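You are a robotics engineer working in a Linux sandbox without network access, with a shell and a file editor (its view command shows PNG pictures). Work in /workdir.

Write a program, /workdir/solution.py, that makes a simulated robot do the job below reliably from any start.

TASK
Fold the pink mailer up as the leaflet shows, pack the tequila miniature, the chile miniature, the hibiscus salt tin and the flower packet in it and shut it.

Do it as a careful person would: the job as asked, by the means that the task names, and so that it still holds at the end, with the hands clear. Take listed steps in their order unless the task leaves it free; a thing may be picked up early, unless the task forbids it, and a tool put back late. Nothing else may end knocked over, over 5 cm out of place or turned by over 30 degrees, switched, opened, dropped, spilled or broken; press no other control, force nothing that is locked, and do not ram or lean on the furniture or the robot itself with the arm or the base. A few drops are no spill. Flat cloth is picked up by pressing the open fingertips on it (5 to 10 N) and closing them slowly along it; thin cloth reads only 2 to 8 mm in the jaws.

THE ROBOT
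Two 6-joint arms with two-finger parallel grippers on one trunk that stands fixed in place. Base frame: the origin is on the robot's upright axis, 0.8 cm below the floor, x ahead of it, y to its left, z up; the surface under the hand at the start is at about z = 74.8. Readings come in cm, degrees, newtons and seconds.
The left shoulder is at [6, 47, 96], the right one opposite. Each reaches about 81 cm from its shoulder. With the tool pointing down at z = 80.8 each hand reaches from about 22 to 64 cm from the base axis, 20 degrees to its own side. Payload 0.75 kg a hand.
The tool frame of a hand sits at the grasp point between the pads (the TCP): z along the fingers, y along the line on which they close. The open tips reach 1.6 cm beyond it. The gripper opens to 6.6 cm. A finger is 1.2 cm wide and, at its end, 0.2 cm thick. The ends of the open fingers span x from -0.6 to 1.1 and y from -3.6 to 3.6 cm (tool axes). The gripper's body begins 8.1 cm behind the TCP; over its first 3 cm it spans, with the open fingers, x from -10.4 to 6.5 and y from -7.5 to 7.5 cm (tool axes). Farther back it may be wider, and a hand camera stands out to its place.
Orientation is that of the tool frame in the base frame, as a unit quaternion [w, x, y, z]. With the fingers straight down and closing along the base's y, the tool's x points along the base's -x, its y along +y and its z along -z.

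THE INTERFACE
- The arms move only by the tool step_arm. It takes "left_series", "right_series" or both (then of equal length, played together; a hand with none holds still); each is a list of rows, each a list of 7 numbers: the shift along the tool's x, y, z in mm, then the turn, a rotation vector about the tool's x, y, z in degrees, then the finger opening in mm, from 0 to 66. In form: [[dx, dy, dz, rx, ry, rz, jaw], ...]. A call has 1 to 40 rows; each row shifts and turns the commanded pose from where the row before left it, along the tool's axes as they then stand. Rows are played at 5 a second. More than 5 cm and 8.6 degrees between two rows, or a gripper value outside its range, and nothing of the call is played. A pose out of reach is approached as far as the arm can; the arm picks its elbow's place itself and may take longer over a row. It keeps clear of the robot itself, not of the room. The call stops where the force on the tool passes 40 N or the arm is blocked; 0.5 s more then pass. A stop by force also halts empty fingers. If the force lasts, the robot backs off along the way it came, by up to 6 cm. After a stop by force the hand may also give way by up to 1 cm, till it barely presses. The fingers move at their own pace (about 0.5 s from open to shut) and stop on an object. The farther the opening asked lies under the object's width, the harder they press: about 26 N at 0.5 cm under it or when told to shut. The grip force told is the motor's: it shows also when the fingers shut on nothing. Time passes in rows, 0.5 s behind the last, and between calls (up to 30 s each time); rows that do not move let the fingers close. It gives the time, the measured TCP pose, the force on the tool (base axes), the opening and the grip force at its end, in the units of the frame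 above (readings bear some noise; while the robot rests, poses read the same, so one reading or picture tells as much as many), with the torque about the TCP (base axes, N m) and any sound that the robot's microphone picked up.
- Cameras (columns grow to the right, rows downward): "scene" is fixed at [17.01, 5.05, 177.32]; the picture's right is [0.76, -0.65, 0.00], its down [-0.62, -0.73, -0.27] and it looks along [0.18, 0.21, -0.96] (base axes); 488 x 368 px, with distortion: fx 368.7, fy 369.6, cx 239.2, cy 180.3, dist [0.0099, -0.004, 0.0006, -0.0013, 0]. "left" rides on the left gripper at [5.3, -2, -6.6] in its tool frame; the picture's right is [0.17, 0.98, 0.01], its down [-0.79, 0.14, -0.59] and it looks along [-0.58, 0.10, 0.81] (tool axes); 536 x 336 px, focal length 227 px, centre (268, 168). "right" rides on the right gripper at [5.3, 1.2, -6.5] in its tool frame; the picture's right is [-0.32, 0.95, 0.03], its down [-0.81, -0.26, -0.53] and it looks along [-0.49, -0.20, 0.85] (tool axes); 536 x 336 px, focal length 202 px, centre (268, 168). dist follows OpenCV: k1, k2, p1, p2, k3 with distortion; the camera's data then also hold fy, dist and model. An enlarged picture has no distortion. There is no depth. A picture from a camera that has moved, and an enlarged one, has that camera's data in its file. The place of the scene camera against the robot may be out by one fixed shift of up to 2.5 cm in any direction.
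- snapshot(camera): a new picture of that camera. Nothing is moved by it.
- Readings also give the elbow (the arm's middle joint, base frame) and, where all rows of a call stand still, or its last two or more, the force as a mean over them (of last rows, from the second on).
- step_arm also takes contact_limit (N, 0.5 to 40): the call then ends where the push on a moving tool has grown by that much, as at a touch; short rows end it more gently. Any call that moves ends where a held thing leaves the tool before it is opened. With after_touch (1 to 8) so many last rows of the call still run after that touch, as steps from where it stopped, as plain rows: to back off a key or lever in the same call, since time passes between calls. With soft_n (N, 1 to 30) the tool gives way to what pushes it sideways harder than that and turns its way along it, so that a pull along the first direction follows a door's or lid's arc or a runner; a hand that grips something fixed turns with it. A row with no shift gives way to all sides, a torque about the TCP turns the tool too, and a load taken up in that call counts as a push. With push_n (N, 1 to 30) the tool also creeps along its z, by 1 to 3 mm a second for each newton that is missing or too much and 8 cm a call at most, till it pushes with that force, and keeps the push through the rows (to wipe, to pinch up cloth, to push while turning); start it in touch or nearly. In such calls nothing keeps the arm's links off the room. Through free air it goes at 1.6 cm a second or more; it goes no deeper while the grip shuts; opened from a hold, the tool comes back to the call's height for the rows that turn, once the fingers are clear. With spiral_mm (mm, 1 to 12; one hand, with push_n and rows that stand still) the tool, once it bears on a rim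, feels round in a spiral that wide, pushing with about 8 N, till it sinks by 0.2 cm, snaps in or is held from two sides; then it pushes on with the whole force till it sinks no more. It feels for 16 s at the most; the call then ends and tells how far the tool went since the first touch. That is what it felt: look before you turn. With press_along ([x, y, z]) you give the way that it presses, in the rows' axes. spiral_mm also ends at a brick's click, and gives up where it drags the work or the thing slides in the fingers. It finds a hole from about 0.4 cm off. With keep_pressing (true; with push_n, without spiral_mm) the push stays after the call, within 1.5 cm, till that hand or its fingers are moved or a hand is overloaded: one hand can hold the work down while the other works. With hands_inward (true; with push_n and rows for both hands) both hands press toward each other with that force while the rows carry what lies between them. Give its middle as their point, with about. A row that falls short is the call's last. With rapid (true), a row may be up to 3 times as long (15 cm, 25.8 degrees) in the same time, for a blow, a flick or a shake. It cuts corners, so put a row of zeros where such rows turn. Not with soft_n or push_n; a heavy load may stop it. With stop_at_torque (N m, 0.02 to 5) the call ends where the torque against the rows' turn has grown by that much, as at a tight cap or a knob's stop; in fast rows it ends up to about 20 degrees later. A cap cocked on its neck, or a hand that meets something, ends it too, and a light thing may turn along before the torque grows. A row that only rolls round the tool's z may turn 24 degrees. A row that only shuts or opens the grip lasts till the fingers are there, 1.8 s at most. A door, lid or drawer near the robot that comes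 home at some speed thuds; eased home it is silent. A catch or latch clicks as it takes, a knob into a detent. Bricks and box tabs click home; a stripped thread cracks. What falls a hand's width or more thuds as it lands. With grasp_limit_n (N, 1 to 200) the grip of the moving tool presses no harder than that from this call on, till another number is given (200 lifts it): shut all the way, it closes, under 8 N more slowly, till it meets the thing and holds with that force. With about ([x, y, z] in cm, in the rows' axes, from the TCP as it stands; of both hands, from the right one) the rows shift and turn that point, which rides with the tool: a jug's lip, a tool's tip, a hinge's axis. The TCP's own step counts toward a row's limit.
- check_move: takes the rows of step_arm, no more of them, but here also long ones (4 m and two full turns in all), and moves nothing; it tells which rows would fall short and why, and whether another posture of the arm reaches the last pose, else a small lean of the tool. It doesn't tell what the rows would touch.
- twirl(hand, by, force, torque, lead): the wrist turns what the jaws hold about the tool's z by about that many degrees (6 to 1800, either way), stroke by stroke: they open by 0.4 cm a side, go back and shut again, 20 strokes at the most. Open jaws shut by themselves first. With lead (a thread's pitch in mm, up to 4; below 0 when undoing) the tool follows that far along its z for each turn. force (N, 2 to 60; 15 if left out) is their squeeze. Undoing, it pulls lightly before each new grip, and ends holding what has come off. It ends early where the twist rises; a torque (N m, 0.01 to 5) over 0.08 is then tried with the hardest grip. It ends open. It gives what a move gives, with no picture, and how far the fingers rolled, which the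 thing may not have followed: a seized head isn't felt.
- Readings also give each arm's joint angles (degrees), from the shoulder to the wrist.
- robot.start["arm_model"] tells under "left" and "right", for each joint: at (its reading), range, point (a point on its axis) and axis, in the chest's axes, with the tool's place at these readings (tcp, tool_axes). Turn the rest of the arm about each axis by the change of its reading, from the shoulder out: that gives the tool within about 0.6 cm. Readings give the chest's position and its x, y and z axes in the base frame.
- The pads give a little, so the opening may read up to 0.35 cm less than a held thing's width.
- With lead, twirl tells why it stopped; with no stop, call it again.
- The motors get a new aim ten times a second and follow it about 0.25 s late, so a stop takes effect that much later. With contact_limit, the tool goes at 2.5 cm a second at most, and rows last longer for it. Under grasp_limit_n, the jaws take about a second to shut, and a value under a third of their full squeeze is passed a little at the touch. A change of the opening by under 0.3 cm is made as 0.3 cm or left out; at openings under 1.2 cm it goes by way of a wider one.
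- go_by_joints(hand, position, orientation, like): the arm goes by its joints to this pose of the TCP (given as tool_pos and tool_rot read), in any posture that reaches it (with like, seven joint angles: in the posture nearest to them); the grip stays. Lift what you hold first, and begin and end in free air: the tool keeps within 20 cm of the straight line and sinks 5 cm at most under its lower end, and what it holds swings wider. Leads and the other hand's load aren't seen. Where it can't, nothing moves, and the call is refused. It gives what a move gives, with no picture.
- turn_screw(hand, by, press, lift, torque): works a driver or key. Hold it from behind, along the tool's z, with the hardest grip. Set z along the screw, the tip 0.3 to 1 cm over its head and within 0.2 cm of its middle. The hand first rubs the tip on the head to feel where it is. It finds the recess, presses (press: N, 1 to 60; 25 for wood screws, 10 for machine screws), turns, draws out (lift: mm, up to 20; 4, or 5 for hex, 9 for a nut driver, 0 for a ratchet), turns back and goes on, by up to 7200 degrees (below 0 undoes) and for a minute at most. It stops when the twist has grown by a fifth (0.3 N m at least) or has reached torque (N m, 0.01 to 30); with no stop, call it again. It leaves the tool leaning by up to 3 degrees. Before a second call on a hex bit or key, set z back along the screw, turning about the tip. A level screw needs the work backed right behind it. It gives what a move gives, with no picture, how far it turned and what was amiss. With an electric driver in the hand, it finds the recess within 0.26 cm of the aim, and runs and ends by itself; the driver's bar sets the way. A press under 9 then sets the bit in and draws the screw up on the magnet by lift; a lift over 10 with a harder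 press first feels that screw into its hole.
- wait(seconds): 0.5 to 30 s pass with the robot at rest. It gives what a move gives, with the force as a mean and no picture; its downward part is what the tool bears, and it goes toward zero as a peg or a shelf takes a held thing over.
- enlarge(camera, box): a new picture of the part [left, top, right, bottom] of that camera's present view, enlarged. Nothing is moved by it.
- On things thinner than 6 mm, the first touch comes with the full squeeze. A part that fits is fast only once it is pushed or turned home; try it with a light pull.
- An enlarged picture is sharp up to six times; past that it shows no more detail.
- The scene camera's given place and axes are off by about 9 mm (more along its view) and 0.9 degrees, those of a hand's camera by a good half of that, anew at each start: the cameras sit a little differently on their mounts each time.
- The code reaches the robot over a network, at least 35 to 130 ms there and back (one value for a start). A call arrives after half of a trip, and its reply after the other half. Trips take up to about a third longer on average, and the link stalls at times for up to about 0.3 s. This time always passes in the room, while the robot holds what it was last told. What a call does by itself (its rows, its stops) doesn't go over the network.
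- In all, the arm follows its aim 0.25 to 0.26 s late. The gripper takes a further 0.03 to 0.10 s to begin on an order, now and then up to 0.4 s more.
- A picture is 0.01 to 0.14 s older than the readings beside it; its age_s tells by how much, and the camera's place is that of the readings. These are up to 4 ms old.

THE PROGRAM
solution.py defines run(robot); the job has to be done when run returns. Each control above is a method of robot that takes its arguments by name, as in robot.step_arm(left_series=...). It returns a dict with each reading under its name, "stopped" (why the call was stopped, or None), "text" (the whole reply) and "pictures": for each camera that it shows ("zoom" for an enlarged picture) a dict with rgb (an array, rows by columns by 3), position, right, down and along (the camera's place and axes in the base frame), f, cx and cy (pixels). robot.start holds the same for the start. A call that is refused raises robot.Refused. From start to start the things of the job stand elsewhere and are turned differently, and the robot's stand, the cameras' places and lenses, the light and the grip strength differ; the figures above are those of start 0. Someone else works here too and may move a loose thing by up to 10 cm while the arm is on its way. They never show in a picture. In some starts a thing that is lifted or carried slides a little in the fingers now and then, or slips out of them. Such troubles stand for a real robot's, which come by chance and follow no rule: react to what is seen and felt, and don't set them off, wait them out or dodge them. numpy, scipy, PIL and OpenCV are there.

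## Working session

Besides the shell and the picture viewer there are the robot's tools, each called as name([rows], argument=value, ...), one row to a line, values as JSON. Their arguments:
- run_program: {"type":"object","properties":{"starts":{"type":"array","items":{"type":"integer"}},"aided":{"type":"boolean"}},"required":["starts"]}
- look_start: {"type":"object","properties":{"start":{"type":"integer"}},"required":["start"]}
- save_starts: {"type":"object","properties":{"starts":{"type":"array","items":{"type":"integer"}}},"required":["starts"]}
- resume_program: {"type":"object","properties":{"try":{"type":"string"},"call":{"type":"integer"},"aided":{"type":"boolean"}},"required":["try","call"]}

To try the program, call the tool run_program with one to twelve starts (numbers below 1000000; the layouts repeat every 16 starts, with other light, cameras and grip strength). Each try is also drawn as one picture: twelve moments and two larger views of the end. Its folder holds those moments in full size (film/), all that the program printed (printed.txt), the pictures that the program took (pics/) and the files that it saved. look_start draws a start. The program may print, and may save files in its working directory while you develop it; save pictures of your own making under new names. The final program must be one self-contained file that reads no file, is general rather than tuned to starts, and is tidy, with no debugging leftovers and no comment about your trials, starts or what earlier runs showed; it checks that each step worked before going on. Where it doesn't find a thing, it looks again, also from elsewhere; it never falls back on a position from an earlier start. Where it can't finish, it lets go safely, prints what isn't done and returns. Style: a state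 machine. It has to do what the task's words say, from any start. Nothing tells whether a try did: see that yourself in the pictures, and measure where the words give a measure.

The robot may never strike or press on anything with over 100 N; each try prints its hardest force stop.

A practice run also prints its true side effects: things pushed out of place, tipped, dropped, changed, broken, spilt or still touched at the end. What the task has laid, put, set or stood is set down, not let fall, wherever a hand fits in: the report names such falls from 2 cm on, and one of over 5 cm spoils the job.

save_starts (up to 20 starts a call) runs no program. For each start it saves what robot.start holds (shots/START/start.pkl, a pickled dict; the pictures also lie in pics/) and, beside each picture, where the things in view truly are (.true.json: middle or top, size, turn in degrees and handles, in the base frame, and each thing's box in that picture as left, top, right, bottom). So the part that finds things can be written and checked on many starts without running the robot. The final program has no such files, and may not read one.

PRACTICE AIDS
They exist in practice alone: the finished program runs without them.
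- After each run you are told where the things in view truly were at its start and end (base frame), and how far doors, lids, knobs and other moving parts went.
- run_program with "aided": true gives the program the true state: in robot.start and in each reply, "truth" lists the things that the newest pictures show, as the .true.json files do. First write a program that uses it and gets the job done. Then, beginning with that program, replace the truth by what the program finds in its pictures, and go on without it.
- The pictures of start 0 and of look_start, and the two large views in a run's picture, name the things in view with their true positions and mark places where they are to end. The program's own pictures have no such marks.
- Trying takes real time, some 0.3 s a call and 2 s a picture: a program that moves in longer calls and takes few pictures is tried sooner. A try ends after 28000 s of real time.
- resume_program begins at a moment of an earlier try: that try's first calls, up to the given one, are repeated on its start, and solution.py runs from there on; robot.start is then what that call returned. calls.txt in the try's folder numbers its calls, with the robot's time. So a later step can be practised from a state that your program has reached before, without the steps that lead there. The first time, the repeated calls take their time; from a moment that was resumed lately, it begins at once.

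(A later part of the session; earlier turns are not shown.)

View /workdir/v/a.png

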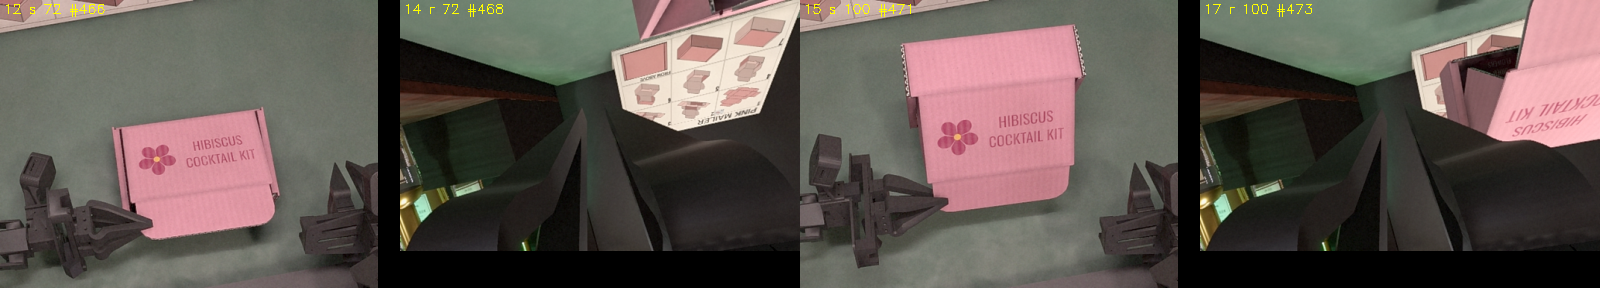

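```bash
cd /workdir && ls && wc -l src/*.py dev/*.py && cat src/10_geometry.py src/20_arms.py
```

```text
__pycache__
dev
dry.py
mk.sh
out.sh
pics
runs
sheet.py
shots
solution.py
src
start0
v
   127 src/10_geometry.py
   185 src/20_arms.py
    87 src/25_mailer.py
   160 src/30_blank.py
   163 src/40_hands.py
    43 src/50_job.py
    18 dev/an2.py
    20 dev/an3.py
    25 dev/an4.py
    24 dev/an5.py
    22 dev/an6.py
    15 dev/an7.py
     7 dev/an8.py
    10 dev/an9.py
    57 dev/base.py
    31 dev/common.py
    34 dev/e1.py
    13 dev/e2.py
    26 dev/e3.py
    17 dev/e4.py
    81 dev/hooks.py
    21 dev/lib.py
    76 dev/model.py
    19 dev/rect.py
    20 dev/rect2.py
    28 dev/rig2.py
    13 dev/t1.py
     5 dev/t2.py
    12 dev/t3.py
    12 dev/x1.py
    20 dev/x10.py
     8 dev/x11.py
    15 dev/x12.py
    67 dev/x13.py
    17 dev/x14.py
    32 dev/x15.py
    47 dev/x16.py
    45 dev/x17.py
    49 dev/x18.py
    56 dev/x19.py
    19 dev/x2.py
    64 dev/x20.py
    36 dev/x21.py
    20 dev/x22.py
    65 dev/x23.py
     9 dev/x24.py
    21 dev/x3.py
    16 dev/x4.py
    15 dev/x5.py
    21 dev/x6.py
    19 dev/x7.py
    26 dev/x8.py
    26 dev/x9.py
  2084 total
import math
import re

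import cv2
import numpy as np
from scipy.optimize import least_squares
from scipy.spatial.transform import Rotation

# ---------------------------------------------------------------- geometry (cm, degrees)

HANDS = ('left', 'right')
X, Y, Z = np.eye(3)
inv = np.linalg.inv
norm = np.linalg.norm


class Trouble(Exception):
    """A step could not be carried out."""


def vec(*v):
    return np.array(v, float)


def unit(v):
    return np.asarray(v, float) / norm(v)


def sin(deg):
    return np.sin(np.radians(deg))


def cos(deg):
    return np.cos(np.radians(deg))


def heading(v):
    return math.degrees(math.atan2(v[1], v[0]))


def wrap(deg, period=360):
    return (deg + period / 2) % period - period / 2


def rot(turn):
    """Rotation matrix of a rotation vector."""
    return cv2.Rodrigues(np.radians(np.asarray(turn, float)))[0]


def turn_of(R):
    return np.degrees(Rotation.from_matrix(R).as_rotvec())


def pose(p=(0, 0, 0), R=np.eye(3)):
    T = np.eye(4)
    T[:3, :3], T[:3, 3] = R, p
    return T


def flat_pose(x, y, z, yaw):
    return pose((x, y, z), rot(Z * yaw))


def twist(x):
    return pose(x[:3], rot(x[3:6]))


def untwist(T):
    return np.r_[T[:3, 3], turn_of(T[:3, :3])]


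def apply(T, points):
    return np.asarray(points, float) @ T[:3, :3].T + T[:3, 3]


def shifted(T, by):
    return pose(T[:3, 3] + by, T[:3, :3])


def between(A, B, step, turn):
    """Poses after A up to B, at most step cm and turn degrees apart."""
    d, w = B[:3, 3] - A[:3, 3], turn_of(A[:3, :3].T @ B[:3, :3])
    n = max(1, math.ceil(norm(d) / step), math.ceil(norm(w) / turn))
    return [pose(A[:3, 3] + d * t, A[:3, :3] @ rot(w * t)) for t in np.arange(1, n + 1) / n]


def orthonormal(M):
    u, _, v = np.linalg.svd(M)
    return u @ v


class Chain:
    """Kinematics of one arm, from its six joints to the point between the fingertips."""

    USED = [0, 1, 3, 4, 5, 6]
    TIP = pose((0.25, 0, 1.6))

    def __init__(self, model, chest):
        self.at = np.array(model['at'])[self.USED]
        self.low, self.high = (np.array(model['range'])[self.USED] + [3, -3]).T
        self.points = np.array(model['point'])[self.USED] + chest
        self.axes = np.array([unit(a) for a in np.array(model['axis'])[self.USED]])
        self.end = pose(model['tcp'] + chest, orthonormal(np.array(model['tool_axes']).T)) @ self.TIP

    def links(self, q):
        R, p, axes, points = np.eye(3), np.zeros(3), [], []
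        for axis, point, angle in zip(self.axes, self.points, q - self.at):
            axes.append(R @ axis)
            points.append(R @ point + p)
            R = R @ rot(axis * angle)
            p = points[-1] - R @ point
        return pose(p, R) @ self.end, np.array(axes), np.array(points)

    def fk(self, q):
        return self.links(q)[0]

    def ik(self, T, q):
        """Joint angles near q that reach T, and what they miss it by."""
        for _ in range(30):
            F, axes, points = self.links(q)
            miss = np.r_[T[:3, 3] - F[:3, 3], 20 * cv2.Rodrigues(T[:3, :3] @ F[:3, :3].T)[0][:, 0]]
            if norm(miss) < 0.005:
                break
            J = np.vstack([np.cross(axes, F[:3, 3] - points).T, 20 * axes.T])
            step = np.degrees(J.T @ np.linalg.solve(J @ J.T + 0.2 * np.eye(6), miss))
            q = np.clip(q + step * min(1, 25 / abs(step).max()), self.low, self.high)
        return q, norm(miss)


# ---------------------------------------------------------------- the arms

DOWN = np.diag([-1.0, 1.0, -1.0])
FREE = np.zeros(3)
STIFFNESS = vec(65, 350, 300, 50, 70, 15)    # N m per radian
REST = {'left': vec(8, -15, 105, 0, 88, 0), 'right': vec(52, -15, 100, 0, 88, 0)}

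# Balls (x, y, z, radius) that fill a finger and the rest of a hand, from the point between the fingertips.
FINGER = np.array([(side * x, y, z, r) for side in (-1, 1) for x, y, z, r in (
    (0.3, 0.2, -0.3, 0.3), (0.5, 0.4, -1.2, 0.5), (0.75, 0.7, -2.5, 0.7), (1.1, 1.1, -4.1, 0.9), (1.5, 1.4, -6, 1.1), (1.8, 1.3, -8, 1.3))])
PALM = np.array([(x, y, -11.2, 1.7) for x in (-1.9, 1.6) for y in (-6, -3, 0, 3, 6)]
                + [(-5, 0, -14, 2), (-8.4, 0, -13, 2.7), (-10.2, 0, -14.8, 2.6), (0, 0, -15, 3.6), (0, 0, -18.5, 3.2)])
LENS = np.array([(0, 0, -0.5, 1.4), (-0.5, 0, -3, 1.8)])
LIMBS = 12                                                  # balls along the forearm and the upper arm
STEM = vec(10, 9, 7, 6, 5.5, 5.5, 5.5, 5.5, 5.5, 5.5)       # radii of balls from the arm's foot to its elbow


class Arm:
    """One arm: its calibration, what it was last told and where it is."""

    def __init__(self, hand, start):
        self.hand = hand
        self.side = -1 if hand == 'left' else 1
        self.chain = Chain(start['arm_model'][hand], np.array(start['chest position']))
        self.shoulder = self.chain.points[1]
        self.offset = np.zeros(6)                             # true joint angles less read ones
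        self.mount_error = np.zeros(6)
        self.play = vec(0.25, 0.62, 0.42, 0.22, 0.15, 0.3)    # how far friction holds a joint back
        self.bias = vec(0, -0.3, 0.05, 0.1, -0.1, -0.05)      # how far it sags
        self.lead = np.zeros(6)                               # share of the play taken up, -1 to 1
        self.push = FREE
        self.jaw = 6.6
        self.read(start)
        self.mount = inv(self.chain.fk(self.q)) @ camera_pose(start['pictures'][hand])
        self.resync()

    def read(self, reply):
        w, x, y, z = reply[self.hand + '_tool_rot']
        self.reading = pose(reply[self.hand + '_tool_pos'], Rotation.from_quat([x, y, z, w]).as_matrix())
        self.q = self.chain.ik(self.reading @ Chain.TIP, np.array(reply[self.hand + '_joint angles'])[Chain.USED])[0]
        self.opening = reply[self.hand + '_opening']
        self.force = np.array(reply[self.hand + '_contact_force'])

    def resync(self):
        self.told, self.goal = self.reading, self.q + self.offset
        self.lead, self.push = np.zeros(6), FREE

    @property
    def tip(self):
        return self.chain.fk(self.q + self.offset)

    @property
    def aim(self):
        return self.chain.fk(self.goal)

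    def camera(self, picture, q=None):
        q = self.q if q is None else q
        return self.chain.fk(q + self.offset) @ inv(self.chain.fk(q)) @ camera_pose(picture) @ twist(self.mount_error)

    def balls(self, q, jaw):
        """Centres and radii of balls that fill the fingers, the hand and the arm."""
        F, _, joints = self.chain.links(q)
        finger = FINGER + [0, jaw / 2, 0, 0]
        hand = np.vstack([finger, finger * [1, -1, 1, 1], PALM, LENS + [*self.mount[:3, 3], 0]])
        limbs = np.vstack([np.linspace(joints[4], joints[2], 8), np.linspace(joints[2], joints[1], 7)[1:5]])
        return np.vstack([apply(F, hand[:, :3]), limbs]), np.r_[hand[:, 3], np.full(len(limbs), 3.4)]

    def stem(self, q):
        return np.vstack([self.shoulder - 12 * Z, self.shoulder - 7 * Z, np.linspace(self.shoulder, self.chain.links(q)[2][2], 8)])

    def strain(self, q):
        """How far beyond q the joints must be told to go for the tip to push with self.push."""
        F, axes, points = self.chain.links(q)
        return np.degrees(np.cross(axes, F[:3, 3] - points) @ self.push / 100 / STIFFNESS)

    def solve(self, T):
        """Joint angles for T with the elbow up and the wrist bent its usual way, or None."""
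        q = vec(self.side * heading(T[:3, 3] - 21 * T[:3, 2] - self.shoulder), 20, 90, 0, 60, 0)
        for forearm in (0, 100, -100):
            q[3], q[5] = forearm, 0
            roll = np.clip(self.side * heading(self.chain.fk(q)[:3, :3].T @ T[:3, 0]), -160, 160)
            for q[5] in (roll, -roll):
                solution, miss = self.chain.ik(T, q)
                if miss < 0.05 and solution[4] > 0:
                    return solution
        return None

    def line(self, poses, jaw=None, step=1.0, turn=6.0, after=None, push=FREE):
        """Rows (joint angles, opening, push) that take the tip straight from pose to pose."""
        q, opening = after[-1][:2] if after else (self.goal, self.jaw)
        rows, at = list(after or []), self.chain.fk(q)
        for T in poses:
            for S in between(at, T, step, turn):
                q, miss = self.chain.ik(S, q)
                if miss > 0.3:
                    raise Trouble('the %s hand cannot reach %s' % (self.hand, np.round(S[:3, 3], 1)))
                rows.append((q, opening if jaw is None else jaw, push))
            at = T
        return rows

    def swing(self, q, jaw=None, after=None):
        """Rows that take the joints evenly to q."""
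        q0, opening = after[-1][:2] if after else (self.goal, self.jaw)
        marks = [self.chain.fk(q0 + (q - q0) * t) for t in np.linspace(0, 1, 9)]
        steps = np.array([untwist(inv(a) @ b) for a, b in zip(marks, marks[1:])])
        n = max(1, math.ceil(8 * max(norm(steps[:, :3], axis=1).max() / 3, norm(steps[:, 3:], axis=1).max() / 7.5)))
        return list(after or []) + [(q0 + (q - q0) * t, opening if jaw is None else jaw, FREE) for t in np.arange(1, n + 1) / n]

    def targets(self, rows):
        """The poses to ask for so that friction and sag leave the joints on the rows."""
        out = []
        for q, jaw, push in rows:
            self.lead = np.clip(self.lead + 5 * (q - self.goal) / self.play, np.minimum(-1, self.lead), np.maximum(1, self.lead))
            self.goal, self.jaw, self.push = q, jaw, push
            out.append((self.chain.fk(q - self.offset + self.bias + self.lead * self.play + self.strain(q)) @ inv(Chain.TIP), jaw))
        return out


class Body:
    """Both arms and the link to the robot."""

    def __init__(self, robot):
        self.robot = robot
        self.left, self.right = self.arms = [Arm(hand, robot.start) for hand in HANDS]
        self.heard = ''

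    def take(self, reply):
        for arm in self.arms:
            arm.read(reply)
        self.heard += reply['text']

    def play(self, plan, carrying=False, **options):
        """Play {arm: rows} together."""
        count = max(len(rows) for rows in plan.values())
        targets = {arm: arm.targets(plan[arm] + plan[arm][-1:] * (count - len(plan[arm]))) if arm in plan else [(arm.told, arm.jaw)] * count
                   for arm in self.arms}
        moving, done = list(plan), 0
        while done < count:
            series, ends = {arm: [] for arm in moving}, []
            for i in range(done, count):
                parts = max(len(between(arm.told, targets[arm][i][0], 4.8, 8.4)) for arm in moving)
                if len(ends) + parts > 40:
                    break
                ends += [i] * (parts - 1) + [i + 1]
                for arm in moving:
                    T, jaw = targets[arm][i]
                    for left in range(parts, 0, -1):
                        step = untwist(inv(arm.told) @ T) / left
                        arm.told = arm.told @ twist(step)
                        series[arm].append([float(v) for v in (*step[:3] * 10, *step[3:], min(66, max(0, jaw * 10)))])
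            reply = self.robot.step_arm(**{arm.hand + '_series': rows for arm, rows in series.items()}, **options)
            self.take(reply)
            stop, done = reply['stopped'], ends[-1]
            if stop and 'left the tool' in stop and not carrying:
                moving, done = self.arms, max(0, ends[int(re.search(r'row (\d+)', reply['text'])[1]) - 1] - 1)
                for arm in self.arms:
                    arm.told = arm.reading
            elif stop or 'out of reach' in reply['text']:
                for arm in self.arms:
                    arm.resync()
                raise Trouble(stop or 'a pose is out of reach')

    def move(self, arm, *poses, jaw=None, step=1.0, turn=6.0, push=FREE, **options):
        self.play({arm: arm.line(poses, jaw, step, turn, push=push)}, **options)

    def grip(self, arm, jaw, **options):
        self.play({arm: [(arm.goal, jaw, arm.push)] * 2}, **options)

    def settle(self, arm):
        """In free air: make good what friction has kept the joints from doing."""
        for _ in range(3):
            if norm(arm.tip[:3, 3] - arm.aim[:3, 3]) < 0.15:
                break
            miss = (arm.goal - arm.offset - arm.q) / arm.play
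            onward = np.clip(arm.lead + 0.8 * miss, -1.8, 1.8)
            arm.lead = np.where(miss * arm.lead > 0, onward, np.clip(arm.lead + 5 * miss, -1, 1))
            self.play({arm: [(arm.goal, arm.jaw, FREE)]})

    def rest(self, *arms):
        self.play({arm: arm.swing(REST[arm.hand]) for arm in arms or self.arms})

    def picture(self, camera):
        return self.robot.snapshot(camera=camera)['pictures'][camera]
```

```bash
cd /workdir && cat src/25_mailer.py src/40_hands.py
```

```text
# ---------------------------------------------------------------- the mailer
# Mailer frame: origin on the middle of the floor's upper face, x to the right wall, y to the lid, z up.

CARD = 0.3


class Panel:
    """A flat part of the blank, creased to its parent at `crease` cm along `way` from the floor's middle."""

    def __init__(self, parent, way, crease, corners):
        self.parent, self.way = parent, way
        self.pivot, self.axis = crease * way - CARD / 2 * Z, np.cross(way, Z)
        self.corners = np.array(corners, float)
        if cv2.contourArea(self.corners.astype(np.float32), oriented=True) < 0:
            self.corners = self.corners[::-1]
        hull = cv2.convexHull(self.corners.astype(np.float32))[:, 0].astype(float)
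        sides = np.roll(hull, -1, 0) - hull
        self.normals = sides[:, ::-1] * [1, -1] / norm(sides, axis=1)[:, None]
        self.limits = (self.normals * hull).sum(1)

    def fold(self, angle):
        R = rot(self.axis * angle)
        return pose(self.pivot - R @ self.pivot, R)

    def beside(self, points):
        """How far outside the panel's outline points lie; below 0 inside it."""
        return (points[..., :2] @ self.normals.T - self.limits).max(-1)


def cut_blank():
    def across(half):
        return half + [(-x, y) for x, y in half[::-1] if x]

    def along(half):
        return half + [(x, -y) for x, y in half[::-1]]

    panels = {
        'floor': Panel(None, X, 0, across([(9.87, -5.9), (9.87, 5.9)])),
        'front wall': Panel('floor', -Y, 5.9, across([(0, -10.97), (0.55, -11.12), (0.97, -11.55), (1.12, -12.08), (9.6, -12.08), (9.6, -5.9)])),
        'back wall': Panel('floor', Y, 5.9, across([(9.6, 5.9), (9.6, 12.1)])),
        'lid': Panel('back wall', Y, 11.98, across([(8.8, 11.98), (8.8, 23.55)])),
        'tuck flap': Panel('lid', Y, 23.46, across([(8.33, 23.46), (8.33, 27), (8.15, 27.9), (7.6, 28.6), (7.1, 28.95), (6.2, 29.2)]))}
    ear = np.array([(9.5, 6.3), (14.72, 6.3), (15.1, 6.7), (15.1, 10.3), (12.58, 11.72), (9.5, 11.9)])
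    wing = [(8.7, 12.43), (9.65, 12.58), (10.3, 12.87), (11.38, 13.63), (12.3, 14.62), (13.22, 15.92), (14.02, 17.27), (14.02, 21.15), (8.7, 23.1)]
    inner = along([(22.7, 1.95), (23, 2.2), (23, 4.08), (22.7, 4.32), (22.7, 5.37), (16.62, 5.66)])
    for hand, side in zip(HANDS, (-1, 1)):
        for name, parent, crease, corners in (
                ('front ear', 'front wall', 9.5, ear * [1, -1]), ('back ear', 'back wall', 9.5, ear), ('lid wing', 'lid', 8.7, wing),
                ('outer wall', 'floor', 9.87, along([(16.05, 6.1), (9.87, 6.1)])),
                ('wall top', hand + ' outer wall', 15.93, along([(16.7, 5.67), (15.93, 5.67)])),
                ('inner wall', hand + ' wall top', 16.62, inner)):
            panels[hand + ' ' + name] = Panel(parent, side * X, crease, np.array(corners) * [side, 1])
    return panels


PANELS = cut_blank()


class Mailer:
    """Where the mailer lies and how far each crease is bent."""

    def __init__(self, place, angles=None):
        self.place = place
        self.angles = {**dict.fromkeys(PANELS, 0.0), **(angles or {})}
        self.frames = {None: place}
        for name, panel in PANELS.items():
            self.frames[name] = self.frames[panel.parent] @ panel.fold(self.angles[name])
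        del self.frames[None]
        self.inverses = inv(np.array(list(self.frames.values())))

    def moved(self, place):
        return Mailer(place, self.angles)

    def bent(self, angles):
        return Mailer(self.place, {**self.angles, **angles})

    def local(self, points):
        """The points in each panel's own flat frame."""
        return points @ self.inverses[:, :3, :3].transpose(0, 2, 1) + self.inverses[:, None, :3, 3]

    def distances(self, points):
        """From each panel to each point."""
        local = self.local(points)
        beside = np.array([panel.beside(p) for panel, p in zip(PANELS.values(), local)])
        return np.hypot(np.maximum(beside, 0), np.maximum(abs(local[..., 2] + CARD / 2) - CARD / 2, 0))


# ---------------------------------------------------------------- moving about the mailer

def pointing(azimuth, elevation, roll):
    """A tool that points along azimuth and down by elevation; with no roll its jaws are level."""
    return rot(Z * azimuth) @ rot(Y * (elevation - 90)) @ DOWN @ rot(Z * roll)


class Hands(Body):
    """Moves in the mailer's frame.

    A key is (x, y, z, azimuth, elevation, roll, opening) and maybe a force to push with.
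    It is written for the right hand and mirrored for the left."""

    def other(self, arm):
        return self.left if arm is self.right else self.right

    def gaps(self, arm, q, jaw):
        """The room between each ball of the arm and each kind of obstacle."""
        centres, radii = arm.balls(q, jaw)
        other = self.other(arm)
        theirs, their_radii = other.balls(other.goal, other.jaw)
        gaps = {'hand': (norm(centres[:, None] - theirs, axis=2) - their_radii).min(1),
                'own arm': np.r_[(norm(centres[:-LIMBS, None] - arm.stem(q), axis=2) - STEM).min(1), np.full(LIMBS, 99)],
                'mailer': self.box.distances(centres).min(0), 'table': centres[:, 2] - self.table}
        for name, (low, high) in self.blocks.items():
            gaps[name] = norm(np.maximum(0, np.maximum(low - centres, centres - high)), axis=1)
        return {name: gap - radii for name, gap in gaps.items()}

    def clearance(self, arm, q, jaw):
        return min(gap.min() for gap in self.gaps(arm, q, jaw).values())

    def route(self, arm, q, jaw):
        """Rows to the joint angles q that keep clear of everything known."""
        ends = (arm.goal, q)
        spare = [min(2.5, self.clearance(arm, end, jaw)) - 0.3 for end in ends]

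        def length(way):
            return abs(np.diff(way, axis=0) * [1.2, 1.2, 1, 0.5, 0.5, 0.4]).max(1)

        def lack(way):
            marks = np.r_[0, np.cumsum(length(way) + 1e-6)]
            worst = 0
            for s in np.arange(1, marks[-1], 2.0):
                at = vec(*(np.interp(s, marks, joint) for joint in np.transpose(way)))
                wanted = min(2.5, spare[0] + 0.1 * s, spare[1] + 0.1 * (marks[-1] - s))
                worst = max(worst, wanted - self.clearance(arm, at, jaw), 0.03 * (min(12, abs(q[4]), abs(arm.goal[4])) - abs(at[4])))
                if worst > best[0]:
                    break
            return worst

        def exits(end):
            T = arm.chain.fk(end)
            home = unit((arm.shoulder - T[:3, 3]) * [1, 1, 0])
            tries = [arm.chain.ik(shifted(T, by), end) for by in (5 * Z, -6 * T[:3, 2], 12 * Z, -14 * T[:3, 2], 8 * Z + 10 * home, 22 * Z + 5 * home)]
            return [[]] + [[at] for at, miss in tries if miss < 1]

        middles = [[], [REST[arm.hand]], [np.r_[REST[arm.hand][:5], (arm.goal[5] + q[5]) / 2]],
                   [np.r_[REST[arm.hand][:5], arm.goal[5]], np.r_[REST[arm.hand][:5], q[5]]]]
        outs, ins = exits(arm.goal), exits(q)
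        best = (np.inf, None)
        for way in sorted(([arm.goal] + a + m + b + [q] for a in outs for m in middles for b in ins), key=lambda way: length(way).sum()):
            best = min(best, (lack(way), way), key=lambda pair: pair[0])
            if best[0] == 0:
                break
        if best[0] > 2:
            raise Trouble('the %s hand finds no clear way' % arm.hand)
        rows = []
        for at in best[1][1:]:
            rows = arm.swing(at, jaw, rows)
        return rows

    def travel(self, arm, T, jaw=None):
        q = arm.solve(T)
        if q is None:
            raise Trouble('the %s hand cannot reach %s' % (arm.hand, np.round(T[:3, 3], 1)))
        self.play({arm: self.route(arm, q, arm.jaw if jaw is None else jaw)})

    def park(self, arm):
        self.play({arm: self.route(arm, np.r_[REST[arm.hand][:5], arm.goal[5]], arm.jaw)})

    def place_of(self, arm, key, finger=0):
        """The tip pose of a key; finger -1 or 1 puts the tip of that finger (by the tool's y) on its point."""
        x, y, z, azimuth, elevation, roll, jaw = key[:7]
        R = pointing(90 + arm.side * (azimuth - 90), elevation, arm.side * roll)
        return self.box.place @ pose((arm.side * x, y, z), R) @ pose(-Y * arm.side * finger * (jaw / 2 + 0.2))

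    def tip_of(self, arm, finger=0):
        """Where a fingertip is, in the axes of the keys."""
        return apply(inv(self.box.place) @ arm.tip, Y * arm.side * finger * (arm.opening / 2 + 0.2)) * [arm.side, 1, 1]

    def go(self, arm, key, finger=0):
        self.travel(arm, self.place_of(arm, key, finger), key[6])

    def rows(self, arm, keys, finger=0, step=1.0):
        keys = np.array([(*key, 0, 0, 0)[:10] for key in keys], float)
        axes = self.box.place[:3, :3] * [arm.side, 1, 1]
        rows = arm.line([self.place_of(arm, keys[0], finger)], keys[0, 6], step, push=axes @ keys[0, 7:])
        for a, b in zip(keys, keys[1:]):
            count = max(1, math.ceil(max(norm(b[:3] - a[:3]) / step, abs(b[3:6] - a[3:6]).max() / 6, abs(b[6] - a[6]) / 0.7)))
            for key in np.linspace(a, b, count + 1)[1:]:
                rows = arm.line([self.place_of(arm, key, finger)], key[6], 3 * step, 8, rows, axes @ key[7:])
        return rows

    def trace(self, arm, *keys, finger=0, step=1.0, **options):
        """Lead a fingertip through keys."""
        self.play({arm: self.rows(arm, keys, finger, step)}, **options)

    def hold(self, arm, x, y, attitude, force=17, jaw=6.0):
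        """Press the flat card onto the table with both fingertips."""
        self.go(arm, (x, y, 2, *attitude, jaw))
        self.trace(arm, (x, y, 0.5, *attitude, jaw))
        self.settle(arm)
        self.trace(arm, *[(x, y, 0.1, *attitude, jaw, 0, 0, -f) for f in (2, 4, 4, 4, force / 2, force)], step=0.2)

    def let_go(self, arm, up=2.0):
        self.move(arm, arm.aim, arm.aim, shifted(arm.aim, up * Z))

    def scoop(self, arm, crease, length, attitude, jaw=0, angle=55, force=8):
        """Bend up a flat panel by pushing on its cut edge with a fingertip, first on the table and then along its arc."""
        azimuth, finger = attitude[0], -np.sign(attitude[2]) * (jaw > 0)
        way = vec(cos(azimuth), sin(azimuth), 0)
        edge = vec(*crease, 0) - length * way

        def key(inward, z, push=0, press=0):
            return (*(edge + inward * way + z * Z), *attitude, jaw, *(push * way - press * Z))

        def tip():
            p = self.tip_of(arm, finger) - edge
            return vec(p @ way, p[2])

        self.go(arm, key(-0.6, 2), finger)
        self.trace(arm, key(-0.55, 0.4), finger=finger)
        self.settle(arm)
        for depth in (-0.3, -0.45, -0.6):
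            self.trace(arm, key(-0.5, depth), finger=finger, step=0.2)
            note('  land', tip())
            if tip()[1] < -0.1:
                break
        for ease in (0, 0.1, 0.2, 0.3):
            self.trace(arm, key(0, depth + ease, 5 + 8 * ease, 2), finger=finger)
            note('  edge', tip())
            if tip()[0] > -0.15:
                break
        self.trace(arm, key(0, depth, 5, 7), finger=finger)
        note('  seat', tip())
        rise = [key(length * (1 - cos(a)), length * sin(a) - CARD, force * cos(a), force * sin(a)) for a in np.linspace(0, angle, 10)[1:]]
        self.trace(arm, key(0, depth, force, 4), *rise, finger=finger, step=0.7)
        note('  up', tip(), norm(tip() - [length, 0]) - length)
        self.trace(arm, rise[-1][:7], key(0, length * sin(angle) - 1), key(-1.5, 3), finger=finger)


def behind(crease, azimuth, length, radius, angle, face=0, lift=0.3):
    """Where a fingertip is that pushes a panel, creased on the table, toward azimuth.

    Up to the slope of the finger's face the panel's edge rests on that face; from there on the tip touches."""
    way, steep = vec(cos(azimuth), sin(azimuth), 0), max(angle, face)

    def out(a):
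        return sin(a) * Z - cos(a) * way

    return vec(*crease, -CARD / 2) + length * out(angle) - (length - radius) * out(steep) + lift * out(steep - 90)
```

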